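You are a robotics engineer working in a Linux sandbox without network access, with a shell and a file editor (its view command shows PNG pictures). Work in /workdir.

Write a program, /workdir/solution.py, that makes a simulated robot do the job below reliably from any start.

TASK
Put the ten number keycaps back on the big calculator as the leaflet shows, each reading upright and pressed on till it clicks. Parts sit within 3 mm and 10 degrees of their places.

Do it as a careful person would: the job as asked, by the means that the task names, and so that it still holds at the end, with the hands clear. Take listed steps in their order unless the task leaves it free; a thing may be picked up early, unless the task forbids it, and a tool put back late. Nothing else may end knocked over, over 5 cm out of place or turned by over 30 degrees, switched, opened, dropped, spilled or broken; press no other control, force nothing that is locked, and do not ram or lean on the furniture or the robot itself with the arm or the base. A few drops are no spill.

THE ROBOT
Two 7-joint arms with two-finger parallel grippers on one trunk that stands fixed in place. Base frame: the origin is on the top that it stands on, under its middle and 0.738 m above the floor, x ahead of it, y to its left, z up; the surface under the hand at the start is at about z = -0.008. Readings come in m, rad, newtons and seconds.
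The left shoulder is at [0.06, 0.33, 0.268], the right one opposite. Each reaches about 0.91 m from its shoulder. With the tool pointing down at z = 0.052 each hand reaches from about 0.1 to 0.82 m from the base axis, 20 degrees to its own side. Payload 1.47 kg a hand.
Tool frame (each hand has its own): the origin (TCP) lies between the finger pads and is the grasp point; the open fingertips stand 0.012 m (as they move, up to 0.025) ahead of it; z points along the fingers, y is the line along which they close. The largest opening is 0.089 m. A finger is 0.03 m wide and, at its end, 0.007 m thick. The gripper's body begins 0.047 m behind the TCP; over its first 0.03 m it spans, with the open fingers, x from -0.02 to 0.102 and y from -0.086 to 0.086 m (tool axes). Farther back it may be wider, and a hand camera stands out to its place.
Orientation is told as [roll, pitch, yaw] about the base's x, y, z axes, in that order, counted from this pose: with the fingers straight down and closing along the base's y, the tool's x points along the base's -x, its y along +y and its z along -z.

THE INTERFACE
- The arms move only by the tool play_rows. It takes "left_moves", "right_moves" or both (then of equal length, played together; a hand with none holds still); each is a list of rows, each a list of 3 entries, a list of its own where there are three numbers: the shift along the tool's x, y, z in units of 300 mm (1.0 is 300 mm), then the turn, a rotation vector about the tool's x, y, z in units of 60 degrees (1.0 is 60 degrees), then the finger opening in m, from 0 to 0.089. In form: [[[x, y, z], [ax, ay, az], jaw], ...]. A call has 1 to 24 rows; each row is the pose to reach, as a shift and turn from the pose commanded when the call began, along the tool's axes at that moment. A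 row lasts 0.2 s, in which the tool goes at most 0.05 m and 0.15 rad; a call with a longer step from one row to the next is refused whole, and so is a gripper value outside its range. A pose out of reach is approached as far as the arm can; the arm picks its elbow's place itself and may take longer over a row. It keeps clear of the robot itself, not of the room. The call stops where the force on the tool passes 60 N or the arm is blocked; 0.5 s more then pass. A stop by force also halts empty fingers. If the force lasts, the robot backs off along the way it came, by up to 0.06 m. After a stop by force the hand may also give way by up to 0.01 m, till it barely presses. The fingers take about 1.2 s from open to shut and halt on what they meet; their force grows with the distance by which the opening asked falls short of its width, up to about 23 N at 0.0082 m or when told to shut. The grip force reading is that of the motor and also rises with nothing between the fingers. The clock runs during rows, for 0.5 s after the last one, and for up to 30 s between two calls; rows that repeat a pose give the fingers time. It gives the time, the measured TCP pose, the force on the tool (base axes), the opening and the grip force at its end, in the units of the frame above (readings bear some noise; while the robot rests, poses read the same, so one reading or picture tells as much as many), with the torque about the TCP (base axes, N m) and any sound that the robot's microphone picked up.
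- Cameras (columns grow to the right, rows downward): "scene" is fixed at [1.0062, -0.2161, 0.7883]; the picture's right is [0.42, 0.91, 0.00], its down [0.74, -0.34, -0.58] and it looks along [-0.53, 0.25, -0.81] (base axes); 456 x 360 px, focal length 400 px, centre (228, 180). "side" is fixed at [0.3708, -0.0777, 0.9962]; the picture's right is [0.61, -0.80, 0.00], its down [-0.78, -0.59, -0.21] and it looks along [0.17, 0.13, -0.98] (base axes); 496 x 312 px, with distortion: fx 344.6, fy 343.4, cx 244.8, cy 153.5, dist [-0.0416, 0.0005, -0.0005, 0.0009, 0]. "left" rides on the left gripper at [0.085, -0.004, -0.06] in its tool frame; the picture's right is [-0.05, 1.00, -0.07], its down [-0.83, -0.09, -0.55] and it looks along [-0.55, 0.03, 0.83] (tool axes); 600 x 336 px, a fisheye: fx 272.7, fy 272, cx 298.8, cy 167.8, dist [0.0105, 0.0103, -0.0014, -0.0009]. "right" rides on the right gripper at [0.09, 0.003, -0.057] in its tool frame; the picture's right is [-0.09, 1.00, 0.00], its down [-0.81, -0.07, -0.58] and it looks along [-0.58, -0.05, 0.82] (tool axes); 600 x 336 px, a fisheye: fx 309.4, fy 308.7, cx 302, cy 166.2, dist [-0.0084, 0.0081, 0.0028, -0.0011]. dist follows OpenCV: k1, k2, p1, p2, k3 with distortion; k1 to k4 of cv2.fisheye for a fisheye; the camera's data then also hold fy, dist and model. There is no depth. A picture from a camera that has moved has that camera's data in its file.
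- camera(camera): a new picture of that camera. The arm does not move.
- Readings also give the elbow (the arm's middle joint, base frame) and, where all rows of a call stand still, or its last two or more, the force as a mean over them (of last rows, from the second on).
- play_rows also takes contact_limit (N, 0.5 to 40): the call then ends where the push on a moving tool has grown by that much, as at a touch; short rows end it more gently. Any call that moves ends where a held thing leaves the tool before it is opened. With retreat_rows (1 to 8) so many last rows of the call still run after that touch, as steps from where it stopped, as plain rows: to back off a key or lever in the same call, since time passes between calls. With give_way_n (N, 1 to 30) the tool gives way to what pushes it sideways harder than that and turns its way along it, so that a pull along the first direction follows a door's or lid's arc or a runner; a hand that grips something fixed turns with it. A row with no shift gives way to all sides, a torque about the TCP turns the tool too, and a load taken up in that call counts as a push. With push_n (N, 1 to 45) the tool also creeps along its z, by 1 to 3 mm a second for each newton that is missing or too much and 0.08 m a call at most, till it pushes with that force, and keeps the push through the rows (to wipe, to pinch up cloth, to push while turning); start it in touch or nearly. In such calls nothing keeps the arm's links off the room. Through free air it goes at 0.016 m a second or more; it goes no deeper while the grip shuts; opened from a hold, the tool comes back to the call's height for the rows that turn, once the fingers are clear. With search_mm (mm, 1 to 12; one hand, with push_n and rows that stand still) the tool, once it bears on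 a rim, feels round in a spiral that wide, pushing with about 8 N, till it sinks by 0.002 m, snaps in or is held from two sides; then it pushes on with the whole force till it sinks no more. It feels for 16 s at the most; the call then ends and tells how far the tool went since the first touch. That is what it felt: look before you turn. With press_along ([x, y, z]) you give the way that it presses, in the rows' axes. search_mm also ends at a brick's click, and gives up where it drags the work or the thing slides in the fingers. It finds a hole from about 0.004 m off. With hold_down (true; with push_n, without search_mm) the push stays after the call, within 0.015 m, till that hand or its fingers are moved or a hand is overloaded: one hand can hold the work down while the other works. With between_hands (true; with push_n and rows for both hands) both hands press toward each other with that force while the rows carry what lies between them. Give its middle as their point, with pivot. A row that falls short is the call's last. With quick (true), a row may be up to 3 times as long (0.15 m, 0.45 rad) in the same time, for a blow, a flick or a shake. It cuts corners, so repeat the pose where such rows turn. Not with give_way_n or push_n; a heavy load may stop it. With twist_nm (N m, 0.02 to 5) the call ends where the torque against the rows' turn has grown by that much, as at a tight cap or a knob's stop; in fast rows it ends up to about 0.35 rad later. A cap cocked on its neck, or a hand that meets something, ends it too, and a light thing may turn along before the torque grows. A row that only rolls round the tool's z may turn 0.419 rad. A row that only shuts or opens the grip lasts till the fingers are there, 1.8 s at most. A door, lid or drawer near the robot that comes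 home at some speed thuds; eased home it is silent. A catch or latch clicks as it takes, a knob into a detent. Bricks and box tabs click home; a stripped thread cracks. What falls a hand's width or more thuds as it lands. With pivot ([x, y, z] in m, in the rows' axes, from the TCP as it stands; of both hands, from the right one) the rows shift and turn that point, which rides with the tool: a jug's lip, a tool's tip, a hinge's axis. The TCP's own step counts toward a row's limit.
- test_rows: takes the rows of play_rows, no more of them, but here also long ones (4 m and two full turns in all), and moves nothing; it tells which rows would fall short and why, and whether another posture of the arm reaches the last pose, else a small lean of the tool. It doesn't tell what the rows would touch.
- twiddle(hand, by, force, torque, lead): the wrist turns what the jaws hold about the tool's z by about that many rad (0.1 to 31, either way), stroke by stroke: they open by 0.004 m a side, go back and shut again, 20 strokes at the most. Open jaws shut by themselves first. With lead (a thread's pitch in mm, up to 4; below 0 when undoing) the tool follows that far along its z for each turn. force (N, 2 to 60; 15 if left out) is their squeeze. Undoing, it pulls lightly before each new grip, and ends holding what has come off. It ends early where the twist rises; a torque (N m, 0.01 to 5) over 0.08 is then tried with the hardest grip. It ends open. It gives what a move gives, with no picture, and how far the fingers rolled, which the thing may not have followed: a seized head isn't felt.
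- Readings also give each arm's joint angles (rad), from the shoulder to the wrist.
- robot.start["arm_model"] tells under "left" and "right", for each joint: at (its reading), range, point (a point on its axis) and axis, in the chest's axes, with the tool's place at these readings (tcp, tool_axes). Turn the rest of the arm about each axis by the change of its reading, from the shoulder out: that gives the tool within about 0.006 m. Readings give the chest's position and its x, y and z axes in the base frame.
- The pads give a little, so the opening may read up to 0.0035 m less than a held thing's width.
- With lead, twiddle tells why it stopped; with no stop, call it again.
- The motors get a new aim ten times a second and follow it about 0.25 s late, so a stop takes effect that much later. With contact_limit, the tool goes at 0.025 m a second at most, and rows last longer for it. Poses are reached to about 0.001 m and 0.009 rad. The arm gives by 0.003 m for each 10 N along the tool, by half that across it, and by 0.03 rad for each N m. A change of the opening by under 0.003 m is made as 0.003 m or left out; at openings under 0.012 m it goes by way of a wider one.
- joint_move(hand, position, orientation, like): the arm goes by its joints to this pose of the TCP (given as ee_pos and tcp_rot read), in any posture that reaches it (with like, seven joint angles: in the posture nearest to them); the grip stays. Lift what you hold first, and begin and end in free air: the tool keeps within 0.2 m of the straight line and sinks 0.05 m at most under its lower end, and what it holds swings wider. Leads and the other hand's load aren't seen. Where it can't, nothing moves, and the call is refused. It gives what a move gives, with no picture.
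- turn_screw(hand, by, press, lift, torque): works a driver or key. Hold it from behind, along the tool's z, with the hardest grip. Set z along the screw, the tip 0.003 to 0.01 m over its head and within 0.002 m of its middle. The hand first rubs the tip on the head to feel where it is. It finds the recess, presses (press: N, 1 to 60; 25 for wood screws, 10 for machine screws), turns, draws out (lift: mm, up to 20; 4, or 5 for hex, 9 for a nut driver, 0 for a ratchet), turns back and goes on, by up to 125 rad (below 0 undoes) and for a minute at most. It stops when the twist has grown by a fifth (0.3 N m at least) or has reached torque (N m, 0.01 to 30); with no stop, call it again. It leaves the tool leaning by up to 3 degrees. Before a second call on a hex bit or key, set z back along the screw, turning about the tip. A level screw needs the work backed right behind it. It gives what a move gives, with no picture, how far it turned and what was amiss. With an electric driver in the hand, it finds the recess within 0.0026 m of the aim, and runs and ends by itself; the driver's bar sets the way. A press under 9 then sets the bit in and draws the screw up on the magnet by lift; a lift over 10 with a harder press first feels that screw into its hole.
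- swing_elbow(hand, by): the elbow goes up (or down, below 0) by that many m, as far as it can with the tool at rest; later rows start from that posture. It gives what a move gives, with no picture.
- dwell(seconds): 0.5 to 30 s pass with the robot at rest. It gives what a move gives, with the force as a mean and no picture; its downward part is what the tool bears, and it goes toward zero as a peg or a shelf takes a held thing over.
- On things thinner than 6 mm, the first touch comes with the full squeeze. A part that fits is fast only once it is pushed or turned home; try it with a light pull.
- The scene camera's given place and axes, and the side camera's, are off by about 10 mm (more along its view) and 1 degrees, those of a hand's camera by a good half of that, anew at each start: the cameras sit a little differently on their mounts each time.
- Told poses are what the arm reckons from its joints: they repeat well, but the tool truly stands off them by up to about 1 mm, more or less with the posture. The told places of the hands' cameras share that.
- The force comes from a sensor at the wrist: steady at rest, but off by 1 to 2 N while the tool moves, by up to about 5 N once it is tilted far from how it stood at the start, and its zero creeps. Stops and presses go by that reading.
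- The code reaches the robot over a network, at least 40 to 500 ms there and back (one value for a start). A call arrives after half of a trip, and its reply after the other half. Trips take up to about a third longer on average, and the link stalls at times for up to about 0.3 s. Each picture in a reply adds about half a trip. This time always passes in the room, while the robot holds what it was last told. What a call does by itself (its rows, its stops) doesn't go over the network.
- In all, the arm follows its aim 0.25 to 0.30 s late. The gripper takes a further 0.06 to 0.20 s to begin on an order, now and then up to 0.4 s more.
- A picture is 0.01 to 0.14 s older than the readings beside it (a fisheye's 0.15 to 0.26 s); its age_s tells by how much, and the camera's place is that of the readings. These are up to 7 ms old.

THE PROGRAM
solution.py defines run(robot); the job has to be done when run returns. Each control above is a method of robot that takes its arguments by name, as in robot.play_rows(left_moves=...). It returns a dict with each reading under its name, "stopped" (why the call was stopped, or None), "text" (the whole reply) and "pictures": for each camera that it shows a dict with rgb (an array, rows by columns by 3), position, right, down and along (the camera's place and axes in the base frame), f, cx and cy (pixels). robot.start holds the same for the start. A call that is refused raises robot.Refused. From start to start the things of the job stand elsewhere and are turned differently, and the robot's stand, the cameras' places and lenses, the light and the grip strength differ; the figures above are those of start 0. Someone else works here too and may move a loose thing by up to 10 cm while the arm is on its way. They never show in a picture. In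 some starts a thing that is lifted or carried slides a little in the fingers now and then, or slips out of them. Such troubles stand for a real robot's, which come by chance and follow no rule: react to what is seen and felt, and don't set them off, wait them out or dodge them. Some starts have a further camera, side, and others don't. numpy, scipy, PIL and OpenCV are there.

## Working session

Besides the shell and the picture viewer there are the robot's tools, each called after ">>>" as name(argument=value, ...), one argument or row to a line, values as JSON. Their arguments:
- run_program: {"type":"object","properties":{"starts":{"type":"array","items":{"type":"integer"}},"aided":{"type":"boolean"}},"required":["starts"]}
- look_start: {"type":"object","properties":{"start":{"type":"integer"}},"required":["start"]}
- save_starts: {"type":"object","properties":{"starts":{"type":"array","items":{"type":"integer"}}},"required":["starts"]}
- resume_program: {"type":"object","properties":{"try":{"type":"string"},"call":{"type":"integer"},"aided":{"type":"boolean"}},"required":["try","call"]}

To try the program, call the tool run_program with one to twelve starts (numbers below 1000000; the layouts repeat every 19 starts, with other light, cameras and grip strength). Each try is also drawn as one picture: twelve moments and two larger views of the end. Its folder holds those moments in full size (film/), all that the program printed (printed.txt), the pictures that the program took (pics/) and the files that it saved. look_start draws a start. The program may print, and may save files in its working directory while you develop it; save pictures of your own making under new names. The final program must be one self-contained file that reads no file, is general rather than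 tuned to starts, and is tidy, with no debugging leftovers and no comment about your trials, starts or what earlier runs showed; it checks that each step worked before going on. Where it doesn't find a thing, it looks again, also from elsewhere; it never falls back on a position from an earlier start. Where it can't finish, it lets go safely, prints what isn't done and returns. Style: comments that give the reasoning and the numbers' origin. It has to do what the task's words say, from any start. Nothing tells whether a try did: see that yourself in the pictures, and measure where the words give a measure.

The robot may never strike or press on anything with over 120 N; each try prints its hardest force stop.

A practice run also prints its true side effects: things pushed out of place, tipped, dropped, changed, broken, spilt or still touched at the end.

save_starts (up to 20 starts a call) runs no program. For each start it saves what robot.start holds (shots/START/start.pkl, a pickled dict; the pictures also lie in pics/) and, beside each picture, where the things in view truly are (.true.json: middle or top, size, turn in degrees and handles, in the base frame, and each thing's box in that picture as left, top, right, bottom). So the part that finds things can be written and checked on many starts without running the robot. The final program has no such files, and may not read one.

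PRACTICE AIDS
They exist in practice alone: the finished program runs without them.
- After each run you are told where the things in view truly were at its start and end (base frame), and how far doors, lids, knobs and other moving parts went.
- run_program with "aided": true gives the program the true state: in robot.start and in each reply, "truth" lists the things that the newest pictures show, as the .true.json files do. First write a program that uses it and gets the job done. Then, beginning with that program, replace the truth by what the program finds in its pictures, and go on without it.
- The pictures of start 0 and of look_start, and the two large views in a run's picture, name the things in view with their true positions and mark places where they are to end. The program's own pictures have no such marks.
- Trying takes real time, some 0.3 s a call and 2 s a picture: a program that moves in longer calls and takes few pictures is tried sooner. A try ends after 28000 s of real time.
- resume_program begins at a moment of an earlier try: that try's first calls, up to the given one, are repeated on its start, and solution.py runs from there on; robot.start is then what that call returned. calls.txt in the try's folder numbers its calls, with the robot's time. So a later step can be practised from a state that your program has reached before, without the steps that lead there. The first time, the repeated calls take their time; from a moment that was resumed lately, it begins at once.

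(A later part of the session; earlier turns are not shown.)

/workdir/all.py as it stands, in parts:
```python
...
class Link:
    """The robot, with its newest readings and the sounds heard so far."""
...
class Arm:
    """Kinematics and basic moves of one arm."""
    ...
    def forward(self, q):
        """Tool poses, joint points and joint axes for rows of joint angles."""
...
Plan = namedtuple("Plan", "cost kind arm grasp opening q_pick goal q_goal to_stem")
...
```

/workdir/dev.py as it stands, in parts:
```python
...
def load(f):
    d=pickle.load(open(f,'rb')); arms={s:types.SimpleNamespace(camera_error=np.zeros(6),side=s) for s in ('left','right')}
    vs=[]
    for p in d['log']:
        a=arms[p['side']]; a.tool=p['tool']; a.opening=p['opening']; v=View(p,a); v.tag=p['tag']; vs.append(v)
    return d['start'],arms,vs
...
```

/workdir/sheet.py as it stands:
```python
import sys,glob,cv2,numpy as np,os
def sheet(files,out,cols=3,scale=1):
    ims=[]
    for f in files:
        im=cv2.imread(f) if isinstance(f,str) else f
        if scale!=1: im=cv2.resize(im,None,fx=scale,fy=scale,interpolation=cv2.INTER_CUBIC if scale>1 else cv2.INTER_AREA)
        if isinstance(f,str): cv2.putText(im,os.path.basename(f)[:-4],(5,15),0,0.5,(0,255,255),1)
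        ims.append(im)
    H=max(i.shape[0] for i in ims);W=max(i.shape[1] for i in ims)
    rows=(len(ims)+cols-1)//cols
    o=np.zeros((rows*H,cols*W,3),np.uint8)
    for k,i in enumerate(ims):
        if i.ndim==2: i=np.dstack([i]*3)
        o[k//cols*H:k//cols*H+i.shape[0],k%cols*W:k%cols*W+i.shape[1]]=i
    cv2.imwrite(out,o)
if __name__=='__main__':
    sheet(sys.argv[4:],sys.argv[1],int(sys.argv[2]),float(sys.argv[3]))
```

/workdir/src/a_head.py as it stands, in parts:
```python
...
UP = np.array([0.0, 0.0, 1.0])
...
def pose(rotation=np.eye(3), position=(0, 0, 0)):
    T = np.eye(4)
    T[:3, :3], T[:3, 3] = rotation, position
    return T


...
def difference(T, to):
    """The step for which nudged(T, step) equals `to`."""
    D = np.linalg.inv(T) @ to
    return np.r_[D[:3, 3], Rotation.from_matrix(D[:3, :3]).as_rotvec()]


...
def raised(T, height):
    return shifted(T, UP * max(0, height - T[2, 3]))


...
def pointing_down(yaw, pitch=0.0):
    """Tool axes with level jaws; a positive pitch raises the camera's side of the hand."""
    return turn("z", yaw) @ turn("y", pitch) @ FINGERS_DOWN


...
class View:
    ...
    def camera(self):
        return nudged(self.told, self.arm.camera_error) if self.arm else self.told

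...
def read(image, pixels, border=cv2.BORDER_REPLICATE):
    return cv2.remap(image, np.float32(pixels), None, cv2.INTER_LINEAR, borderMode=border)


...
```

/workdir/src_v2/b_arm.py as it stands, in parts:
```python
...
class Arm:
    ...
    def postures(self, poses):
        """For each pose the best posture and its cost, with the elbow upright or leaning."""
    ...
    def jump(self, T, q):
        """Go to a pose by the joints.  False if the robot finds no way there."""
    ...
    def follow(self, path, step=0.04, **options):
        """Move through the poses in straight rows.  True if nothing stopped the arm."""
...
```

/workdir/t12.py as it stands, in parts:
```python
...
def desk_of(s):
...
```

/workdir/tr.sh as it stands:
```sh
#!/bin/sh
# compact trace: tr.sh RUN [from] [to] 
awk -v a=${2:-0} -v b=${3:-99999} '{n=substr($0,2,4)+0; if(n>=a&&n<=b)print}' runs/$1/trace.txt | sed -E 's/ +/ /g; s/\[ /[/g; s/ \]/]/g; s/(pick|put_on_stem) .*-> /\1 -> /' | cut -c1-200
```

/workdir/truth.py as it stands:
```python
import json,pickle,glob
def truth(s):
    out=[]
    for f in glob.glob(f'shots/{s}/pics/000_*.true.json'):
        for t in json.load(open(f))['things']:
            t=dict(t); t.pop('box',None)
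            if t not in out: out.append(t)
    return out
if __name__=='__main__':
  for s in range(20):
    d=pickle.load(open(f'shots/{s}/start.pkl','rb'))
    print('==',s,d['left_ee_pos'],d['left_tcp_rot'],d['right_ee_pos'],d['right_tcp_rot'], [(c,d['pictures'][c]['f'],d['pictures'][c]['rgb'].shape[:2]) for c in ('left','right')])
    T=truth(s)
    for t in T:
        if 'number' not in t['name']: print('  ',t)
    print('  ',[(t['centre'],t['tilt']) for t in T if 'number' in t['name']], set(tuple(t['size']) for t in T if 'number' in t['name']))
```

```bash
cd /workdir && grep -n "put_on_stem.*False" runs/019_start53/trace.txt | cut -c1-40; grep -n "press.*False\|pick.*False\|REFUSED\|REACH" runs/019_start24/trace.txt runs/019_start37/trace.txt runs/019_start38/trace.txt| sed -E 's/ +/ /g' | cut -c1-210; cat moves.py
```

```text
269:[ 309    453s v 52]       put_on_ste
runs/019_start24/trace.txt:39:[ 56 95s v 12] REFUSED joint_move it found no way there; nothing moved right [0.233 0.19 0.2 ] [ 1.25 0.28 -0. 1.76 -0. 1.09 -0.32]
runs/019_start24/trace.txt:40:[ 57 96s v 12] REFUSED joint_move it found no way there; nothing moved right [0.233 0.19 0.28 ] [ 1.25 0.24 -0. 1.59 -0. 1.31 -0.32]
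runs/019_start24/trace.txt:154:[ 198 308s v 40] pick Cap(9 0.94 sup0.64 m0.84 at[208.8 393. 1.6] tilt0 yaw-48) Plan(6.7 left [3, -1] stem=False open34 in-tool[ 4. 0. 23.] goal[270. 430. 25.] lean-15 q7 0.2>0.0)
runs/019_start24/trace.txt:339:[ 371 582s v 59] pick Cap(4 0.96 sup0.66 m0.87 at[224.4 327.9 1.8] tilt0 yaw-151) Plan(6.5 left [0, -1] stem=False open34 in-tool[ 4. 0. 23.] goal[298. 353. 25.] lean-15 q7 0.3>0.
runs/019_start24/trace.txt:520:[ 540 876s v 77] REACH left hand ou row 1 (row 1: the arm would meet the robot's body; short by 0.003 m and 0.0 rad)
runs/019_start24/trace.txt:523:[ 542 880s v 77] press left 0 -> False 
runs/019_start24/trace.txt:550:[ 567 925s v 81] REACH left hand ou row 1 (row 1: the arm would meet the robot's body; short by 0.003 m and 0.0 rad)
runs/019_start24/trace.txt:553:[ 569 928s v 81] press left 0 -> False 
runs/019_start24/trace.txt:581:[ 595 971s v 85] REACH left hand ou row 1 (row 1: the arm would meet the robot's body; short by 0.003 m and 0.0 rad)
runs/019_start24/trace.txt:584:[ 597 975s v 85] press left 0 -> False 
runs/019_start24/trace.txt:604:[ 619 1012s v 89] REACH left hand ou row 4 (row 4: the arm would meet the robot's body; short by 0.004 m and 0.0 rad)
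runs/019_start24/trace.txt:605:[ 619 1013s v 89] pick Cap(0 0.96 sup0.62 m0.83 at[200.1 182.1 19.4] tilt0 yaw-84) Plan(11.3 left [2] stem=True open22 in-tool[ 0. -0. 22.6] goal[201. 183. 41.] lean0 q7 -1.2>-1.2
runs/019_start24/trace.txt:629:[ 644 1059s v 93] pick Cap(0 0.96 sup0.58 m0.79 at[200.1 181.9 19.8] tilt0 yaw-84) Plan(14.7 left [2, -1] stem=False open22 in-tool[-0. -0. 23.] goal[221. -15. 24.] lean-15 q7 -0.
runs/019_start24/trace.txt:673:[ 686 1133s v 99] REACH left hand ou row 1 (row 1: the arm would meet the robot's body; short by 0.003 m and 0.0 rad)
runs/019_start24/trace.txt:676:[ 688 1137s v 99] press left 0 -> False 
runs/019_start24/trace.txt:696:[ 710 1179s v103] pick Cap(0 0.96 sup0.61 m0.81 at[200.2 182.2 19.4] tilt0 yaw-83) Plan(15.3 left [0, 0] stem=False open22 in-tool[-0. 0. 23.] goal[224. -9. 25.] lean0 q7 2.0>1.1)
runs/019_start37/trace.txt:179:[ 213 315s v 45] press right 9 -> False 
runs/019_start37/trace.txt:203:[ 244 362s v 51] pick Cap(9 0.93 sup0.66 m0.85 at[ 319. -128.7 29.4] tilt29 yaw-84) Plan(6.0 right [0, 0] stem=False open26 in-tool[-12. 0. 21.] goal[ 379. -237. 30.] lean0 q7 -2.
runs/019_start37/trace.txt:357:[ 389 590s v 67] pick Cap(5 0.98 sup0.66 m0.87 at[ 404.4 -208.5 8.9] tilt0 yaw-73) Plan(5.7 right [2, 0] stem=False open34 in-tool[-12. -0. 21.] goal[ 404. -257. 30.] lean0 q7 1.6
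runs/019_start37/trace.txt:479:[ 504 785s v 80] pick Cap(2 0.95 sup0.58 m0.78 at[ 290.3 -340.8 8.8] tilt0 yaw5) Plan(6.5 right [2, 0] stem=False open26 in-tool[-12. -0. 21.] goal[ 326. -329. 30.] lean0 q7 -0.1>
runs/019_start37/trace.txt:574:[ 592 931s v 90] pick Cap(0 0.97 sup0.59 m0.80 at[256.6 317.7 4.2] tilt0 yaw-148) Plan(7.6 left [0, -1] stem=False open34 in-tool[ 8. 0. 23.] goal[267. 235. 33.] lean-15 q7 0.4>-0
runs/019_start38/trace.txt:190:[ 225 388s v 44] pick Cap(8 0.97 sup0.66 m0.87 at[744.6 213.1 2.8] tilt0 yaw35) Plan(1.2 left [0] stem=True open34 in-tool[-0. 0. 22.6] goal[494. 115. 42.] lean0 q7 -2.4>-2.4) -> 
runs/019_start38/trace.txt:381:[ 402 692s v 63] pick Cap(3 0.96 sup0.65 m0.85 at[829.4 170. 3.2] tilt0 yaw51) Plan(8.5 left [1, 2] stem=False open34 in-tool[-12. -0. 21.] goal[686. 230. 27.] lean30 q7 -0.8>-1.6
runs/019_start38/trace.txt:439:[ 460 793s v 70] pick Cap(2 0.97 sup0.60 m0.81 at[842.5 -9.9 -2.1] tilt0 yaw153) Plan(12.1 left [0, 3] stem=False open34 in-tool[-12. 0. 22.9] goal[686. 207. 31.] lean30 q7 -0.2>-
# when did the big things move (aided runs)
import pickle,sys,numpy as np
for run in sys.argv[1:]:
    d=pickle.load(open(f'runs/{run}/log.pkl','rb')); last={}
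    for i,p in enumerate(d['log']):
        for t in p['truth'] or []:
            if 'number' in t['name']: continue
            c=np.r_[t['centre'][:2],t['yaw']/1000]
            if t['name'] in last and np.abs(c-last[t['name']][0]).max()>0.0015: print(run,t['name'],'calls',last[t['name']][1],p['call'],((c-last[t['name']][0])*1000).round())
            last[t['name']]=(c,p['call'])
```

```bash
cd /workdir && sh tr.sh 019_start24 525 542 | cut -c1-190; sh tr.sh 019_start24 710 770 | grep -E "choose|carry|press|pick"; echo; sh tr.sh 019_start37 195 213 | cut -c1-190; echo;  sh tr.sh 019_start53 298 330 | cut -c1-190 | head -24; python moves.py 019_start{24,32,33,36,37,38,45,46,47,50,53}
```

```text
[525 855s v 75] carry -> True T[199.5 182.4 59.1]y96.2 F[-0.8 -0.2 -0.6] w18.8
[527 857s v 76] look left -> view T[199.7 182.5 59.1]y96.3 F[-0.9 -0.3 -0.5] w18.8 true in-tool [0.5 0.4 23.1] tilt0
[527 857s v 76] find_held -> T[0.1 0. 22.6]y180.0 
[527 857s v 76] track_keypad view -> True T[256.2 160.7 -8.8]y-83.8 share 0.84
[529 860s v 76] touch left [-0. -0. -0.009] 6 -> False T[200.6 181.9 43.1]y96.3 F[-0.7 -0.2 -0.5] w18.8
[530 862s v 76] set_jaw left 0.0213 -> None T[200.3 182. 43.3]y96.3 F[-2.1 -0.2 0.3] w21.1
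[532 865s v 76] set_jaw left 0.0340 -> None T[200.2 182.5 83.]y96.3 F[-0.7 -0.4 -0.7] w34.4
[532 865s v 76] let_go left 0.0213 -> None 
[532 865s v 76] put_on_stem -> True 
[532 865s v 76] move_cap Cap(0 0.97 sup0.70 m0.91 at[208. 520.5 1.4] tilt0 yaw-84) Plan(1.9 left [0] stem=True open34 in-tool[-0. 0. 22.6] goal[200. 183. 41.] lean0 q7 0.8>2.0) -> True 
[534 867s v 77] look left -> view T[200.2 182.5 83.]y96.3 F[-0.8 -0.4 -0.6] w34.4 true in-tool [0.5 -0.1 64.] tilt0
[534 867s v 77] track_keypad view -> True T[256.5 160.9 -8.8]y-83.8 share 0.94
[534 867s v 77] sits_on_stem Cap(0 0.96 sup0.75 m0.91 at[200.1 182.9 19.1] tilt3 yaw-85) 0 -> True 
[534 867s v 77] shows_on_stem view 0 -> True 
[535 870s v 77] set_jaw left 0 -> None T[200.2 182.5 83.]y96.3 F[-0.8 -0.5 -0.5] w0.0
[537 874s v 77] touch left [-0. -0. -0.013] -> True T[200.5 182.6 49.5]y96.3 F[-0.7 -0.3 -0.3] w0.0
[537 874s v 77] touch_place left 0 0.0342 -> 0.0012 
[538 874s v 77] T[200.5 182.6 49.5]y96.3 F[-0.7 -0.3 -0.3] w0.0
[539 875s v 77] T[200.9 182.2 49.2]y96.3 F[-1.4 2.9 8.6] w0.0
[540 876s v 77] REACH left hand ou row 1 (row 1: the arm would meet the robot's body; short by 0.003 m and 0.0 rad)
[540 876s v 77] T[200.9 182.2 49.2]y96.3 F[-1.9 4.2 11.8] w0.0
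[541 878s v 77] T[200.9 182.2 49.2]y96.3 F[-1.8 4.1 11.9] w0.0
[542 880s v 77] press left 0 -> False 
[710 1179s v103] pick -> False 
[728 1213s v106] choose_plan -> Plan(17.5 right [0] stem=True open22 in-tool[-0. 0. 22.6] goal[201. 182. 41.] lean0 q7 -0.4>-0.4) 
[737 1235s v107] pick -> True 
[739 1239s v107] carry -> True T[201.1 181.8 61.2]y96.2 F[0. 0.4 0.2] w18.1
[757 1265s v109] press right 0 -> True 

[195 288s v 42] transfer -> True right T[251.3 95.1 71.2]y94.2[1.1 0.2 0. 2.2 -0. 0.7 -0.5]
[197 289s v 43] look right -> view T[251.2 95.1 71.]y94.2 F[-0.5 0.6 0.4] w34.0 true in-tool [0.8 0.7 62.] tilt0
[199 295s v 43] touch right [0. -0. -0.02] -> True T[251.3 95.4 26.5]y94.2 F[-0.7 0.5 1.] w34.0
[201 297s v 43] set_jaw right 0 -> None T[251.4 95.5 31.3]y93.7 F[-0.5 0.7 0.3] w19.2
[201 297s v 43] pick -> True 
[204 306s v 43] carry -> True T[317.9 -121.1 68.2]y-82.2 F[-0.5 0.6 0.4] w19.2
[206 307s v 44] look right -> view T[318. -120.9 68.3]y-82.1 F[-0.5 0.7 0.1] w19.2 true in-tool [0. 0. 19.3] tilt0
[206 307s v 44] find_held -> T[2.9 -0.1 22.6]y-0.0 
[206 307s v 44] track_keypad view -> True T[287.5 -97.6 -1.1]y-82.4 share 0.91
[208 310s v 44] touch right [-0. -0. -0.009] 6 -> False T[318.7 -124.5 51.7]y-82.5 F[-0.4 0.5 2.2] w19.2
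[209 311s v 44] set_jaw right 0.0217 -> None T[318.7 -124.4 50.7]y-82.5 F[-0.7 0.6 0.6] w21.6
[211 314s v 44] set_jaw right 0.0340 -> None T[318.5 -125. 91.1]y-82.6 F[-0.8 0.6 0.3] w33.7
[211 314s v 44] let_go right 0.0217 -> None 
[211 314s v 44] put_on_stem -> True 
[211 314s v 44] move_cap Cap(9 0.95 sup0.63 m0.83 at[251.3 95.1 8.5] tilt0 yaw94) Plan(1.5 right [2] stem=True open34 in-tool[0. -0. 22.6] goal[318. -122. 48.] lean0 q7 -0.5>2.1) -> True 
[213 315s v 45] look right -> view T[318.5 -125. 91.1]y-82.6 F[-0.7 0.7 0.3] w33.7 true in-tool [3. -1. 62.1] tilt29
[213 315s v 45] track_keypad view -> True T[287.4 -97.3 -1.1]y-82.4 share 0.96
[213 315s v 45] sits_on_stem Cap(None -0.13 sup0.47 m0.20 at[317.8 -121.5 23.3] tilt2 yaw-82) 9 -> False 
[213 315s v 45] shows_on_stem view 9 -> False 
[213 315s v 45] press right 9 -> False 

[300 441s v 52] touch right [-0. -0. -0.009] 6 -> True T[305.5 -98.5 54.]y95.6 F[-0.3 -0.4 1.5] w19.5
[301 441s v 52] T[305.5 -98.5 54.]y95.6 F[-0.3 -0.4 1.5] w19.5
[302 443s v 52] T[305.7 -99. 53.9]y95.6 F[-0.6 0. 4.5] w19.5
[303 444s v 52] T[306.3 -98.8 54.]y95.5 F[-0.4 -2. 9.1] w19.5
[304 445s v 52] T[306.4 -98.6 54.1]y95.5 F[-0.5 -0.7 10.6] w19.5
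[307 450s v 52] touch right [-0. -0. -0.009] 6 -> False T[306.3 -104.4 52.5]y95.6 F[-0.2 2.8 3.5] w19.5
[309 453s v 52] put_on_stem -> False 
[312 460s v 52] carry -> True T[215.9 181.4 67.8]y94.8 F[0.7 0. 0.1] w19.5
[314 464s v 52] touch right [-0. -0. -0.008] -> True T[216.9 182.5 29.6]y94.8 F[0.4 -0.2 0.5] w19.5
[315 466s v 52] set_jaw right 0.0340 -> None T[216.9 182.5 29.5]y94.8 F[0.3 -0.1 0.4] w34.1
[317 469s v 52] set_jaw right 0.0340 -> None T[217.1 181.9 70.2]y94.8 F[0.1 -0.1 0.3] w34.1
[317 469s v 52] let_go right 0.0340 -> None 
[317 469s v 52] lay_down right T[216.5 181.7 29.8]y95.1 [1.234 0.504 0.042 1.976 -0.031 0.663 -0.363] T[0. 0. 22.6]y180.0 0.0340 -> True 
[317 469s v 52] move_cap Cap(6 0.95 sup0.65 m0.85 at[216.5 180.9 9.2] tilt0 yaw-85) Plan(2.4 right [0] stem=True open34 in-tool[-0. 0. 22.6] goal[306. -105. 48.] lean0 q7 -0.4>-0.9) -> False
[319 472s v 52] transfer -> True right T[227.1 111.6 322.5]y90.0[1.1 -0.4 0. 2.4 0.4 0.7 -0.7]
[321 474s v 53] look right -> view T[227.5 112.1 322.9]y89.8 F[0.3 -0.2 -0.3] w34.1
[323 478s v 53] transfer -> True right T[221.5 129.8 77.7]y90.0[0.7 0.2 0.6 2.4 1.6 0. -1.9]
[325 480s v 54] look right -> view T[221.4 129.9 77.8]y89.9 F[-0.1 -0.1 -0.2] w34.1
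[325 480s v 54] find_face_up -> Cap(6 0.96 sup0.70 m0.90 at[217.3 179.8 7.7] tilt0 yaw-85) 
[327 485s v 54] transfer -> True right T[220. -680. 380.]y31.0[-1.1 -0.3 -0. 1.9 -0. 1.5 -1.7]
[329 490s v 54] transfer -> True left T[217.6 180.5 86.5]y180.0[0.8 -0.7 -0. 3.1 -0. 0.8 -2.4]
```

```bash
cd /workdir && cat > slides.py <<'E'
import glob,re,sys,numpy as np
def cases(pat):
  for f in sorted(glob.glob(f'/workdir/runs/{pat}_*/trace.txt')):
    L=open(f).read().split('\n'); plan=None
    for i,l in enumerate(L):
        if 'choose_plan' in l and 'Plan(' in l: plan=l
        if 'find_held' in l and 'true in-tool' in L[i-1]:
            k=int(re.search(r'v *(\d+)\]',l)[1]); true=np.array(re.search(r'in-tool \[(.*?)\]',L[i-1])[1].split(),float); tilt=int(re.search(r'tilt(\d+)',L[i-1])[1])
            exp=np.array(re.search(r'in-tool\[(.*?)\]',plan)[1].split(),float); side=int(re.search(r'\[(\d)\] stem',plan)[1])
            m=re.search(r'put_on_stem +(\d).*-> (\w+)',next(x for x in L[i:] if 'put_on_stem' in x))
            yield f.split('/')[3],k,int(m[1]),side,exp,true,tilt,m[2],l.split('->')[1]
if __name__=='__main__':
    n=0
    for run,k,dg,side,exp,true,tilt,ok,held in cases(sys.argv[1]):
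        n+=1
        if np.abs(true-exp).max()>1.7 or tilt>2 or ok=='False': print(run,k,dg,side,(true-exp).round(1),'tilt',tilt,ok,held)
    print(n)
E
python slides.py '01[5-9]'; sh tr.sh 019_start53 290 299; cat t13.py
```

```text
017_start7 89 2 3 [ 0.2  0.2 -1. ] tilt 1 False  None 
018_start10 133 4 0 [2.  0.1 0.5] tilt 0 True  T[ 0.8 -0.  22.6]y180.0 
018_start11 138 5 0 [ 0.7 -0.1  1.6] tilt 0 False  T[ 1.  -0.  22.6]y180.0 
018_start11 143 5 0 [-0.8  0.1  0.8] tilt 0 False  T[-1.3 -0.1 22.6]y180.0 
018_start11 148 5 2 [0.4 0.8 0.2] tilt 0 False  T[ 1.3 -0.1 22.6]y-0.0 
018_start11 153 5 2 [-0.5  0.4  0.2] tilt 0 False  T[ 0.6  0.3 22.6]y-0.0 
018_start11 162 5 3 [1.5 0.3 1.2] tilt 0 False  T[-0.1 -1.2 22.6]y90.0 
018_start11 167 5 3 [-0.2  0.5  0.6] tilt 0 False  T[-0.   0.4 22.6]y90.0 
018_start11 180 5 3 [0.5 0.6 1.5] tilt 0 False  T[ 0.  -0.5 22.6]y90.0 
018_start11 193 4 2 [-0.   0.6  1.4] tilt 0 False  T[ 0.5  0.1 22.6]y-0.0 
018_start11 198 4 3 [-1.5  0.   0.2] tilt 0 False  T[ 0.2  1.3 22.6]y90.0 
018_start11 203 4 0 [-1.3 -0.8  1.4] tilt 0 False  T[-1.1 -0.1 22.6]y180.0 
018_start15 251 1 2 [-1.8  0.   1. ] tilt 0 True  T[ 1.4  0.  22.6]y-0.0 
018_start3 72 5 2 [ 0.7 -0.7 -2.3] tilt 0 True  T[ 1.9  0.  22.6]y-0.0 
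018_start3 75 4 2 [ 0.2 -0.7 -2.9] tilt 0 True  T[ 2.4 -0.1 22.6]y-0.0 
018_start4 200 2 1 [-2.1  0.9 -0.3] tilt 0 True  T[-0.4 -1.4 22.6]y-90.0 
018_start4 266 0 2 [ 0.5 -0.2 -0.2] tilt 0 False  T[-0.4  0.  22.6]y-0.0 
018_start4 273 0 3 [ 0.1  0.5 -0.2] tilt 1 False  T[-0.1  0.7 22.6]y90.0 
018_start6 66 7 2 [ 0.2 -0.8 -4.6] tilt 0 True  T[ 3.7 -0.4 22.6]y-0.0 
018_start6 112 5 3 [ 0.9  0.3 -2.5] tilt 0 True  T[ 0.1  1.3 22.6]y90.0 
018_start6 153 0 2 [ 0.2 -0.6 -3.5] tilt 0 True  T[ 2.  -0.3 22.6]y-0.0 
019_start24 98 0 2 [-1.9 -0.4  1.9] tilt 0 True  T[ 0.6 -0.1 22.6]y-0.0 
019_start24 108 0 0 [ 0.1 -0.1  3.5] tilt 4 True  T[ 2.  -0.1 22.6]y180.0 
019_start32 70 2 3 [1.8 0.1 0.6] tilt 0 True  T[ 0.  -1.  22.6]y90.0 
019_start37 44 9 2 [ 0.   0.  -3.3] tilt 0 True  T[ 2.9 -0.1 22.6]y-0.0 
019_start45 67 2 1 [ 2.2 -0.2 -0.2] tilt 0 True  T[-0.1  1.5 22.6]y-90.0 
019_start46 60 5 3 [-2.  -1.1  0.3] tilt 0 True  T[-0.2  0.5 22.6]y90.0 
019_start53 52 6 0 [-0.7  0.7 -1. ] tilt 0 False  T[-2.3 -0.1 22.6]y180.0 
019_start53 123 3 3 [-0.2 -1.  -2.4] tilt 0 True  T[-0.1  2.8 22.6]y90.0 
230
[290 430s v 51] carry -> True T[306.3 -104.8 67.6]y96.0 F[0. 0. 0.2] w19.5
[292 431s v 52] look right -> view T[306.3 -104.4 67.6]y96.1 F[0. 0.1 -0.1] w19.5 true in-tool [-0.7 0.7 21.6] tilt0
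[292 431s v 52] find_held -> T[-2.3 -0.1 22.6]y180.0 
[292 431s v 52] track_keypad view -> True T[303. -76.3 -2.5]y-84.5 share 0.76
[294 434s v 52] touch right [-0. -0. -0.009] 6 -> True T[306. -102.5 52.6]y95.6 F[0.5 0.3 0.3] w19.5
[295 434s v 52] T[306. -102.5 52.6]y95.6 F[0.5 0.3 0.3] w19.5
[296 435s v 52] T[305.9 -102.6 52.4]y95.6 F[-1.6 -1.8 5.6] w19.5
[297 436s v 52] T[305.9 -103. 51.8]y95.5 F[-1.2 -4.4 10.4] w19.5
from dev import *
ims=[]
for run in sys.argv[1:]:
    d,arms,vs=load2(run); s=d['desk']['scale']
    for i,v in enumerate(vs):
        if 0.014<v.p['opening']<0.023:
            tr=v.p['truth']; t=min([t for t in tr if 'number' in t['name']],key=lambda t:np.linalg.norm(t['centre']-apply(v.tool,[0,0,.023])))
            side=int(round(wrapped(yaw_of(v.tool)-np.pi-np.radians(t['yaw']))/(np.pi/2)))%4
            g=grasp_of(side,0,0,GRASP_DEPTH-CAP_HALF[2])
            dig=[k for k in PLACES if k not in v.p['filled']][0]
            h=find_held(v,g,dig,s); h2=find_held(v,grasp_of(side+2,0,0,GRASP_DEPTH-CAP_HALF[2]),dig,s)
            P=scaled(v.tool@np.linalg.inv(g if h is None else h),s)
            sc=np.array([m[0] for m in match_face(v,P@TOP_FACE,DIGITS,.0016)])
            print(i,v.arm.side[0],dig,side,'true',(apply(np.linalg.inv(v.tool),t['centre'])*1e3-[0,0,23]).round(1),'fit',None if h is None else (np.linalg.inv(h)[:2,3]*1e3).round(1),'%.2f %.2f'%(sc[dig],np.delete(sc,dig).max()),'flipped ok!' if h2 is not None else '')
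```

```bash
cd /workdir && cat > t19.py <<'E'
from dev import *
import re
rows=[]
for f in sorted(glob.glob('runs/01[5-9]_*/trace.txt')):
    run=f.split('/')[1]; d=pickle.load(open(f'runs/{run}/log.pkl','rb')); link=Link(types.SimpleNamespace(start=d['start'])); arms={s:Arm(link,s) for s in ('left','right')}
    for i,p in enumerate(d['log']):
        a=arms[p['side']]; T,P,A=a.forward(p['q'][None]); r=np.linalg.norm((P[0]-a.shoulder)[:,:2],axis=1)
        rows.append((r[5],run,i+1,p['side'][0],'r',r[3:],'z',P[0,5,2].round(3),'tcp r',np.linalg.norm((T[0,:3,3]-a.shoulder)[:2]).round(3),p['q'].round(1)))
    for l in open(f):
        if 'REACH' in l and 'start24' not in f: print(run,re.sub(' +',' ',l)[:140].strip())
rows.sort(key=lambda r:r[0])
for r in rows[:40:2]: print(*r[1:])
print(a.limits.T)
E
python t19.py; sh tr.sh 019_start24 598 605 | cut -c1-150 | tail -5
```

```text
015_start1 [ 75 123s v 18] REACH right hand o row 1 (row 1: the arm is stretched; short by 0.02 m and 0.0 rad)
015_start1 [ 76 125s v 18] REACH right hand o row 1 (row 1: the arm is stretched; short by 0.031 m and 0.0 rad)
015_start1 [ 77 126s v 18] REACH right hand o row 1 (row 1: the arm is stretched; short by 0.033 m and 0.0 rad)
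015_start1 [ 78 127s v 18] REACH right hand o row 1 (row 1: the arm is stretched; short by 0.025 m and 0.0 rad)
015_start1 [ 79 129s v 18] REACH right hand o row 1 (row 1: the arm is stretched; short by 0.03 m and 0.0 rad)
015_start2 [ 516 873s v 71] REACH left hand ou row 1 (row 1: the arm would meet the other arm; short by 0.028 m and 0.0 rad)
015_start2 [ 576 985s v 77] REACH left hand ou row 2 (row 2: the arm would meet the other arm; short by 0.031 m and 0.0 rad)
015_start2 [ 578 989s v 77] REACH left hand ou row 2 (row 2: the arm is stretched; short by 0.01 m and 0.0 rad)
017_start12 [ 466 826s v 71] REACH left hand ou row 1 (row 1: the arm would meet the other arm; short by 0.015 m and 0.0 rad)
017_start8 [ 189 296s v 39] REACH right hand o row 3 (row 3: the arm would meet the robot's body; short by 0.011 m and 0.0 rad)
017_start8 [ 194 309s v 39] REACH right hand o row 5 (row 5: the arm would meet the robot's body; short by 0.01 m and 0.0 rad)
017_start8 [ 198 315s v 39] REACH right hand o row 5 (row 5: the arm would meet the robot's body; short by 0.01 m and 0.0 rad)
017_start8 [ 201 329s v 39] REACH right hand o row 4 (row 4: the arm would meet the robot's body; short by 0.035 m and 0.0 rad)
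017_start8 [ 204 342s v 39] REACH left hand ou row 6 (row 6: the arm would meet the robot's body; short by 0.033 m and 0.0 rad)
018_start15 [ 261 386s v 49] REACH left hand ou row 3 (row 3: the arm would meet the robot's body; short by 0.012 m and 0.0 rad)
018_start3 [ 747 1124s v112] REACH left hand ou row 2 (row 2: the arm would meet the robot's body; short by 0.004 m and 0.0 rad)
019_start32 17 r r [0.265 0.07  0.07  0.15 ] z 0.521 tcp r 0.19 [-0.4 -1.3 -0.1  2.7  0.5  1.6 -1.5]
018_start3 87 l r [0.264 0.076 0.076 0.166] z 0.507 tcp r 0.216 [ 1.2 -1.3  0.1  2.8 -0.5  1.5  1.3]
019_start37 39 l r [0.257 0.079 0.079 0.161] z 0.524 tcp r 0.2 [ 1.5 -1.2  0.1  2.7 -0.5  1.6  1.5]
018_start4 196 r r [0.261 0.08  0.08  0.151] z 0.514 tcp r 0.182 [ 0.5 -1.2  0.1  2.7 -0.5  1.7  1.6]
017_start15 75 l r [0.258 0.082 0.082 0.167] z 0.515 tcp r 0.21 [ 0.2 -1.2 -0.1  2.7  0.5  1.5 -1.4]
017_start12 66 r r [0.256 0.083 0.083 0.176] z 0.519 tcp r 0.227 [ 0.4 -1.2 -0.1  2.7  0.5  1.4 -1.3]
018_start15 245 r r [0.265 0.086 0.086 0.175] z 0.393 tcp r 0.2 [ 2.  -1.3  0.   3.1 -0.2  1.2 -2.1]
018_start6 124 r r [0.25  0.092 0.092 0.179] z 0.519 tcp r 0.222 [-0.3 -1.2 -0.1  2.7  0.5  1.5 -1.4]
017_start15 87 l r [0.25  0.092 0.092 0.175] z 0.518 tcp r 0.215 [ 0.2 -1.2 -0.1  2.7  0.5  1.5 -1.4]
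018_start4 269 l r [0.254 0.093 0.093 0.209] z 0.48 tcp r 0.29 [ 0.1 -1.2  0.   2.8 -0.1  0.9  0.2]
019_start33 75 l r [0.25  0.093 0.093 0.161] z 0.52 tcp r 0.184 [ 0.6 -1.2  0.1  2.7 -0.5  1.7  1.7]
019_start36 17 r r [0.248 0.096 0.096 0.182] z 0.516 tcp r 0.225 [-0.3 -1.2 -0.1  2.7  0.5  1.5 -1.4]
018_start4 110 r r [0.248 0.097 0.097 0.181] z 0.508 tcp r 0.22 [ 0.8 -1.2  0.1  2.7 -0.5  1.5  1.4]
017_start7 46 r r [0.249 0.099 0.099 0.215] z 0.483 tcp r 0.297 [ 1.  -1.2  0.   2.8  0.1  0.9 -0.1]
018_start4 117 l r [0.246 0.1   0.1   0.199] z 0.503 tcp r 0.255 [ 1.  -1.2  0.1  2.7 -0.5  1.3  1.1]
018_start10 129 l r [0.243 0.103 0.103 0.174] z 0.526 tcp r 0.201 [ 1.6 -1.1  0.1  2.7 -0.5  1.6  1.6]
018_start11 199 l r [0.239 0.106 0.106 0.18 ] z 0.525 tcp r 0.207 [ 1.  -1.1  0.1  2.7 -0.5  1.6  1.6]
018_start11 194 l r [0.238 0.108 0.108 0.181] z 0.525 tcp r 0.208 [ 1.  -1.1  0.1  2.7 -0.5  1.6  1.6]
019_start50 51 r r [0.236 0.112 0.112 0.207] z 0.51 tcp r 0.257 [ 1.6 -1.1  0.1  2.7 -0.5  1.3  1.2]
018_start15 172 l r [0.233 0.114 0.114 0.197] z 0.519 tcp r 0.233 [ 0.2 -1.1 -0.1  2.7  0.5  1.5 -1.5]
[[-3.054 -2.025 -3.054  0.72  -3.054 -1.658 -3.054]
 [ 3.054  2.059  3.054  3.159  3.054  3.107  3.054]]
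[600 984s v 85] transfer -> True right T[239. 106.2 144.2]y90.5[1.1 -0.1 0.1 2.5 1.1 0.2 -1.4]
[602 985s v 86] look right -> view T[239.6 106.5 144.5]y90.2 F[-0.5 0.2 0.6] w34.0
[602 985s v 86] track_keypad view -> True T[256.9 160.4 -8.7]y-84.0 share 0.95
[602 985s v 86] changed_spots -> ([0.198 0.183 0.024],[0.282 0.149 0.024],[0.26 0.147 0.024],[0.258 0.174 0.024]) 
[604 988s v 86] transfer -> True right T[197.6 134.4 82.6]y90.0[1.1 0.2 0.3 2.4 1.6 0.1 -1.8]
```

```bash
cd /workdir && cat src/a_head.py src/b_arm.py > solution.py && cat >> solution.py <<'E'
import re
def run(robot):
    link=Link(robot); L,R=Arm(link,'left'),Arm(link,'right')
    for a in (L,R): a.jaw=.02; a.follow([raised(a.tool,.38)])
    T=pose(pointing_down(-2.6),[.22,-.68,.38]); R.jump(T,R.postures([T])[0][0])
    first=True
    def test(poses):
        moves=[difference(L.aim,T) for T in poses]
        r=robot.test_rows(left_moves=[[(m[:3]/.3).tolist(),(m[3:]/(np.pi/3)).tolist(),.02] for m in moves]); return r['text']
    for ang in (-80,-45,0,45):
        u=np.array([np.cos(np.radians(ang)),np.sin(np.radians(ang)),0])
        for dy in (0,90,-90,150):
            Rm=pointing_down(np.radians(ang+dy)); base=L.shoulder*[1,1,0]
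            T=pose(Rm,base+u*.28+UP*.33); q,c=L.postures([T])
            if not np.isfinite(c[0]) or not L.jump(T,q[0]): print(ang,dy,'no'); continue
            out=[]
            for z in (.02,.045,.07,.13):
                rs=.262-.004*np.arange(24); t=test([pose(Rm,base+u*r+UP*z) for r in rs])
                if first: print(t[:600]); first=False
                m=re.search(r'row (\d+): the (.{3,30}?)[;,]',t); out.append(f"{rs[int(m[1])-1]:.3f} {m[2][-12:]}" if m else 'ok')
            print(ang,dy,out)
E
```

```text
(no output)
```

>>> run_program(
  starts=[24],
  aided=true,
)

```text
start 24: the program ran to its end; ended at 84 s after 83 calls; force stops 0; side effects: none; picture: runs/020_start24/film.png
truly, at the start (base frame, m): big desk calculator middle [0.28, 0.163, 0.019], turned -84.0 degrees; number keycap middle [0.224, 0.328, 0.001], turned -152.0 degrees; number keycap middle [0.209, 0.393, 0.001], turned -48.0 degrees; number keycap middle [0.386, 0.357, 0.001], turned 101.0 degrees; number keycap middle [0.321, 0.426, 0.001], turned -59.0 degrees; number keycap middle [0.208, 0.521, 0.001], turned -84.0 degrees; number keycap middle [0.23, -0.028, 0.001], turned 31.0 degrees; number keycap middle [0.11, -0.112, -0.003], turned -133.0 degrees; number keycap middle [0.356, -0.072, 0.001], turned -127.0 degrees; number keycap middle [0.362, -0.135, 0.001], turned -98.0 degrees; number keycap middle [0.266, -0.184, 0.001], turned -57.0 degrees; calculator leaflet middle [0.55, 0.219, 0.123], turned -93.0 degrees; brown keycap tray middle [0.295, -0.099, -0.003], turned -86.0 degrees
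truly, at the end (base frame, m): big desk calculator middle [0.28, 0.163, 0.019], turned -84.0 degrees; number keycap middle [0.224, 0.328, 0.001], turned -152.0 degrees; number keycap middle [0.209, 0.393, 0.001], turned -48.0 degrees; number keycap middle [0.386, 0.357, 0.001], turned 101.0 degrees; number keycap middle [0.321, 0.426, 0.001], turned -59.0 degrees; number keycap middle [0.208, 0.521, 0.001], turned -84.0 degrees; number keycap middle [0.23, -0.028, 0.001], turned 31.0 degrees; number keycap middle [0.11, -0.112, -0.003], turned -133.0 degrees; number keycap middle [0.356, -0.072, 0.001], turned -127.0 degrees; number keycap middle [0.362, -0.135, 0.001], turned -98.0 degrees; number keycap middle [0.266, -0.184, 0.001], turned -57.0 degrees; blue keycap tray middle [0.27, 0.432, -0.003], turned -81.0 degrees
left hand would fall short: row 16, 17, 18, 19, 20, 21, 22, 23, 24 (row 16: the arm would meet the robot's body; short by 0.004 m and 0.0 rad; no clear posture reaches the last pose from here; it does with the tool turned by [0.157, 0.209, 0.0] rad about the base axes)
-80 0 ['ok', 'ok', 'ok', 'ok']
-80 90 ['ok', 'ok', 'ok', 'ok']
-80 -90 ['ok', 'ok', 'ok', 'ok']
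-80 150 ['ok', 'ok', 'ok', 'ok']
-45 0 ['ok', 'ok', 'ok', 'ok']
-45 90 ['ok', 'ok', 'ok', 'ok']
-45 -90 ['ok', 'ok', 'ok', 'ok']
-45 150 ['ok', 'ok', 'ok', 'ok']
0 0 ['ok', 'ok', 'ok', 'ok']
0 90 ['ok', 'ok', 'ok', 'ok']
0 -90 ['ok', 'ok', 'ok', 'ok']
0 150 ['ok', 'ok', 'ok', 'ok']
45 0 ['ok', 'ok', 'ok', 'ok']
45 90 ['ok', 'ok', 'ok', 'ok']
45 -90 ['ok', 'ok', 'ok', 'ok']
45 150 ['ok', 'ok', 'ok', 'ok']
```

```bash
cd /workdir && sed -i 's/{3,30}/{3,50}/' solution.py && cat > t20.py <<'E'
from t12 import *
D,arms=desk_of(5); a=arms[0]
for z in (.0,.02,.045,.07,.13):
  for r in (.2,.204,.21,.22):
    q,c=a.postures([pose(pointing_down(0.0+2),a.shoulder*[1,1,0]+[r,0,z])]); P=a.forward(q)[1][0]
    print(z,r,q[0,3].round(3),c.round(2),(P[5]-a.shoulder))
E
python t20.py
```

```text
0.0 0.2 3.119 [inf] [ 0.145 -0.    -0.008]
0.0 0.204 3.116 [0.91] [ 0.139  0.04  -0.021]
0.0 0.21 3.1 [0.86] [ 0.145  0.039 -0.021]
0.0 0.22 3.119 [0.52] [ 0.144 -0.    -0.021]
0.02 0.2 3.119 [inf] [ 0.145 -0.     0.017]
0.02 0.204 3.119 [inf] [ 0.145 -0.     0.013]
0.02 0.21 3.104 [0.88] [ 0.145  0.039 -0.001]
0.02 0.22 3.074 [0.8] [ 0.154  0.038 -0.001]
0.045 0.2 3.119 [inf] [ 0.139 -0.     0.043]
0.045 0.204 3.119 [0.92] [0.139 0.039 0.024]
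0.045 0.21 3.099 [0.86] [0.145 0.039 0.024]
0.045 0.22 3.118 [0.52] [ 0.144 -0.     0.024]
0.07 0.2 3.113 [0.9] [0.134 0.038 0.049]
0.07 0.204 3.1 [0.87] [0.138 0.038 0.049]
0.07 0.21 3.081 [0.82] [0.144 0.038 0.049]
0.07 0.22 3.098 [0.46] [ 0.144 -0.     0.049]
0.13 0.2 3.054 [0.35] [ 0.124 -0.     0.109]
0.13 0.204 3.044 [0.32] [ 0.128 -0.     0.109]
0.13 0.21 3.028 [0.29] [ 0.134 -0.     0.109]
0.13 0.22 3.002 [0.24] [ 0.144 -0.     0.109]
```

>>> run_program(
  starts=[24],
  aided=true,
)

```text
start 24: the program ran to its end; ended at 84 s after 83 calls; force stops 0; side effects: none; picture: runs/021_start24/film.png
truly, at the start (base frame, m): big desk calculator middle [0.28, 0.163, 0.019], turned -84.0 degrees; number keycap middle [0.224, 0.328, 0.001], turned -152.0 degrees; number keycap middle [0.209, 0.393, 0.001], turned -48.0 degrees; number keycap middle [0.386, 0.357, 0.001], turned 101.0 degrees; number keycap middle [0.321, 0.426, 0.001], turned -59.0 degrees; number keycap middle [0.208, 0.521, 0.001], turned -84.0 degrees; number keycap middle [0.23, -0.028, 0.001], turned 31.0 degrees; number keycap middle [0.11, -0.112, -0.003], turned -133.0 degrees; number keycap middle [0.356, -0.072, 0.001], turned -127.0 degrees; number keycap middle [0.362, -0.135, 0.001], turned -98.0 degrees; number keycap middle [0.266, -0.184, 0.001], turned -57.0 degrees; calculator leaflet middle [0.55, 0.219, 0.123], turned -93.0 degrees; brown keycap tray middle [0.295, -0.099, -0.003], turned -86.0 degrees
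truly, at the end (base frame, m): big desk calculator middle [0.28, 0.163, 0.019], turned -84.0 degrees; number keycap middle [0.224, 0.328, 0.001], turned -152.0 degrees; number keycap middle [0.209, 0.393, 0.001], turned -48.0 degrees; number keycap middle [0.386, 0.357, 0.001], turned 101.0 degrees; number keycap middle [0.321, 0.426, 0.001], turned -59.0 degrees; number keycap middle [0.208, 0.521, 0.001], turned -84.0 degrees; number keycap middle [0.23, -0.028, 0.001], turned 31.0 degrees; number keycap middle [0.11, -0.112, -0.003], turned -133.0 degrees; number keycap middle [0.356, -0.072, 0.001], turned -127.0 degrees; number keycap middle [0.362, -0.135, 0.001], turned -98.0 degrees; number keycap middle [0.266, -0.184, 0.001], turned -57.0 degrees; blue keycap tray middle [0.27, 0.432, -0.003], turned -81.0 degrees
left hand would fall short: row 16, 17, 18, 19, 20, 21, 22, 23, 24 (row 16: the arm would meet the robot's body; short by 0.004 m and 0.0 rad; no clear posture reaches the last pose from here; it does with the tool turned by [0.157, 0.209, 0.0] rad about the base axes)
-80 0 ["0.202 robot's body", "0.202 robot's body", "0.194 robot's body", 'ok']
-80 90 ["0.174 robot's body", 'ok', 'ok', 'ok']
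-80 -90 ["0.174 robot's body", 'ok', 'ok', 'ok']
-80 150 ["0.174 robot's body", 'ok', 'ok', 'ok']
-45 0 ["0.202 robot's body", "0.202 robot's body", "0.194 robot's body", 'ok']
-45 90 ["0.174 robot's body", 'ok', 'ok', 'ok']
-45 -90 ["0.174 robot's body", 'ok', 'ok', 'ok']
-45 150 ["0.174 robot's body", 'ok', 'ok', 'ok']
0 0 ["0.202 robot's body", "0.198 robot's body", "0.190 robot's body", 'ok']
0 90 ["0.174 robot's body", 'ok', 'ok', 'ok']
0 -90 ["0.174 robot's body", 'ok', 'ok', 'ok']
0 150 ["0.174 robot's body", 'ok', 'ok', 'ok']
45 0 ["0.202 robot's body", "0.202 robot's body", "0.194 robot's body", 'ok']
45 90 ["0.174 robot's body", 'ok', 'ok', 'ok']
45 -90 ["0.174 robot's body", 'ok', 'ok', 'ok']
45 150 ["0.174 robot's body", 'ok', 'ok', 'ok']
```

```bash
cd /workdir && for x in "019_start24 612 619" "018_start3 738 750" "017_start8 185 210"; do sh tr.sh $x | grep -E "transfer|REACH|choose|carry" | cut -c1-165; echo; done; cat > t21.py <<'E'
from dev import *
rows=[]
for f in sorted(glob.glob('runs/01[5-9]_*/trace.txt')):
    run=f.split('/')[1]; d=pickle.load(open(f'runs/{run}/log.pkl','rb')); link=Link(types.SimpleNamespace(start=d['start'])); arms={s:Arm(link,s) for s in ('left','right')}
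    for i,p in enumerate(d['log']):
        a=arms[p['side']]; T,P,A=a.forward(p['q'][None]); r=np.linalg.norm((P[0]-a.shoulder)[:,:2],axis=1)
        if T[0,2,3]<.075: rows.append((r[6],run,i+1,p['side'][0],'r',r[5:],'z',P[0,5:,2].round(3),'tcp r',np.linalg.norm((T[0,:3,3]-a.shoulder)[:2]).round(3),p['q'].round(2)))
rows.sort(key=lambda r:r[0])
for r in rows[:16]: print(*r[1:])
E
python t21.py
```

```text
[612 1001s v 88] choose_plan -> Plan(11.3 left [2] stem=True open22 in-tool[0. -0. 22.6] goal[201. 183. 41.] lean0 q7 -1.2>-1.2) 
[615 1008s v 88] transfer -> True left T[200.1 182.1 82.]y-84.2[0.4 -0.9 0.5 3.1 0.5 0.9 -1.]
[619 1012s v 89] REACH left hand ou row 4 (row 4: the arm would meet the robot's body; short by 0.004 m and 0.0 rad)

[739 1108s v111] choose_plan -> Plan(6.9 left [0, -1] stem=False open34 in-tool[12. 0. 21.] goal[288. 360. 24.] lean-15 q7 0.3>0.2) 
[741 1116s v111] transfer -> True right T[220. -680. 380.]y31.0[-1.1 -0.3 -0. 1.9 -0. 1.5 -1.7]
[743 1121s v111] transfer -> True left T[222.6 378.9 63.9]y80.7[-0.9 -0.8 0.5 3.1 0.7 1. 0.4]
[747 1124s v112] REACH left hand ou row 2 (row 2: the arm would meet the robot's body; short by 0.004 m and 0.0 rad)

[185 290s v 38] transfer -> True right T[71.1 -140.4 321.1]y180.0[1. -0.8 -0.1 2.5 0.4 1.8 -2.2]
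[189 296s v 39] REACH right hand o row 3 (row 3: the arm would meet the robot's body; short by 0.011 m and 0.0 rad)
[189 298s v 39] transfer -> False right T[-52.8 -299.4 72.6]y-60.0[2.6 -0.7 -0.1 3. 0.2 1.4 -2.8]
[194 309s v 39] REACH right hand o row 5 (row 5: the arm would meet the robot's body; short by 0.01 m and 0.0 rad)
[194 311s v 39] transfer -> False right T[-62.4 -315.4 72.6]y-30.0[2.2 -0.8 0.6 2.7 0.3 1.8 2.9]
[198 315s v 39] REACH right hand o row 5 (row 5: the arm would meet the robot's body; short by 0.01 m and 0.0 rad)
[198 317s v 39] transfer -> False right T[-62.8 -317.2 102.5]y-30.0[2.3 -0.8 0.5 2.7 0.3 1.7 3.]
[199 324s v 39] transfer -> True right T[220. -680. 380.]y31.0[-1.1 -0.3 -0. 1.9 -0. 1.5 -1.7]
[199 324s v 39] transfer -> False left T[-118.3 -295.6 174.8]y-30.0[-1.1 -0.3 -0. 1.9 -0. 1.5 -1.7]
[201 329s v 39] REACH right hand o row 4 (row 4: the arm would meet the robot's body; short by 0.035 m and 0.0 rad)
[201 331s v 39] transfer -> False right T[-40.8 -291.6 142.5]y-90.0[2.4 -1. -0.2 2.7 0.2 1.9 -2.4]
[202 336s v 39] transfer -> True right T[220. -680. 380.]y31.0[-1.1 -0.3 -0. 1.9 -0. 1.5 -1.7]
[204 342s v 39] REACH left hand ou row 6 (row 6: the arm would meet the robot's body; short by 0.033 m and 0.0 rad)
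[204 345s v 39] transfer -> False left T[-61.6 -292.1 73.9]y-60.0[1.7 0.5 0.1 1.9 -1. 0.6 1.6]
[209 352s v 39] transfer -> True left T[-63.2 -292.8 103.9]y-60.0[1.7 0.5 0.1 1.9 -1. 0.6 1.6]

018_start3 112 l r [0.14 0.19] z [0.32  0.209] tcp r 0.17 [-0.92 -0.78  0.55  3.1   0.67  1.04  0.42]
018_start4 195 r r [0.171 0.198] z [0.313 0.194] tcp r 0.146 [-0.01 -0.47  0.    3.01 -0.31  1.07 -0.36]
019_start36 64 r r [0.183 0.201] z [0.314 0.192] tcp r 0.128 [ 1.26 -0.41  0.07  2.97 -0.04  1.1  -0.1 ]
019_start46 43 l r [0.14  0.203] z [0.319 0.222] tcp r 0.203 [ 0.56 -0.89 -0.76  3.11 -0.75  0.92 -0.83]
017_start8 51 l r [0.139 0.203] z [0.32  0.223] tcp r 0.203 [ 0.54 -0.88 -0.72  3.11 -0.7   0.91  2.3 ]
019_start46 41 r r [0.186 0.204] z [0.31  0.199] tcp r 0.143 [ 0.78 -0.65 -0.95  2.97 -0.22  1.13 -2.39]
019_start32 62 r r [0.14  0.204] z [0.321 0.224] tcp r 0.204 [ 0.41 -0.89 -0.75  3.1  -0.73  0.92 -0.08]
019_start24 98 l r [0.131 0.204] z [0.307 0.21 ] tcp r 0.204 [ 0.56 -0.71  0.4   3.15  0.4   0.71 -0.9 ]
019_start24 76 l r [0.132 0.204] z [0.307 0.21 ] tcp r 0.204 [ 0.54 -0.72  0.44  3.15  0.45  0.71  2.22]
018_start10 54 l r [0.134 0.204] z [0.318 0.221] tcp r 0.204 [-0.26 -0.79  0.5   3.13  0.49  0.81  0.2 ]
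019_start53 135 l r [0.156 0.205] z [0.329 0.216] tcp r 0.166 [ 0.51 -0.61  0.02  3.04  0.01  0.97 -0.01]
018_start15 253 l r [0.156 0.205] z [0.329 0.215] tcp r 0.166 [ 0.51 -0.61  0.02  3.04  0.01  0.97 -0.02]
017_start15 141 l r [0.157 0.205] z [0.328 0.215] tcp r 0.166 [ 0.5  -0.61  0.02  3.04  0.01  0.97 -0.01]
019_start47 24 r r [0.183 0.206] z [0.309 0.199] tcp r 0.154 [ 1.39 -0.64 -0.92  2.98 -0.15  1.07 -2.34]
019_start33 58 l r [0.154 0.206] z [0.323 0.211] tcp r 0.174 [ 0.33 -0.6   0.02  3.06  0.17  0.92  0.38]
019_start36 58 l r [0.142 0.206] z [0.315 0.218] tcp r 0.206 [ 1.14 -0.83 -0.73  3.1  -0.71  0.86  2.07]
```

```bash
cd /workdir && sed -n 227,246p runs/019_start35/calls.txt | tr '\n' ';'; cat > solution.py <<'E'
import numpy as np
def run(robot):
    s=robot.start
    print(s['text'][:700])
    for k in range(2):
        r=robot.camera(camera='scene')
        print(r['time_s'],[(t['centre'],t['tilt']) for t in r['truth'] if 'number' in t['name']][:3])
E
```

```text
227 337.8 s play_rows;228 338.9 s dwell;229 339.0 s camera;230 340.8 s play_rows;231 344.1 s play_rows;232 345.1 s play_rows;233 346.9 s play_rows;234 347.8 s play_rows;235 352.4 s play_rows;236 354.4 s play_rows;237 356.2 s play_rows;238 357.9 s play_rows;239 359.1 s play_rows;240 359.9 s play_rows;241 363.0 s joint_move;242 365.8 s joint_move;243 366.9 s dwell;244 367.0 s camera;245 368.3 s joint_move;246 369.3 s play_rows;
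```

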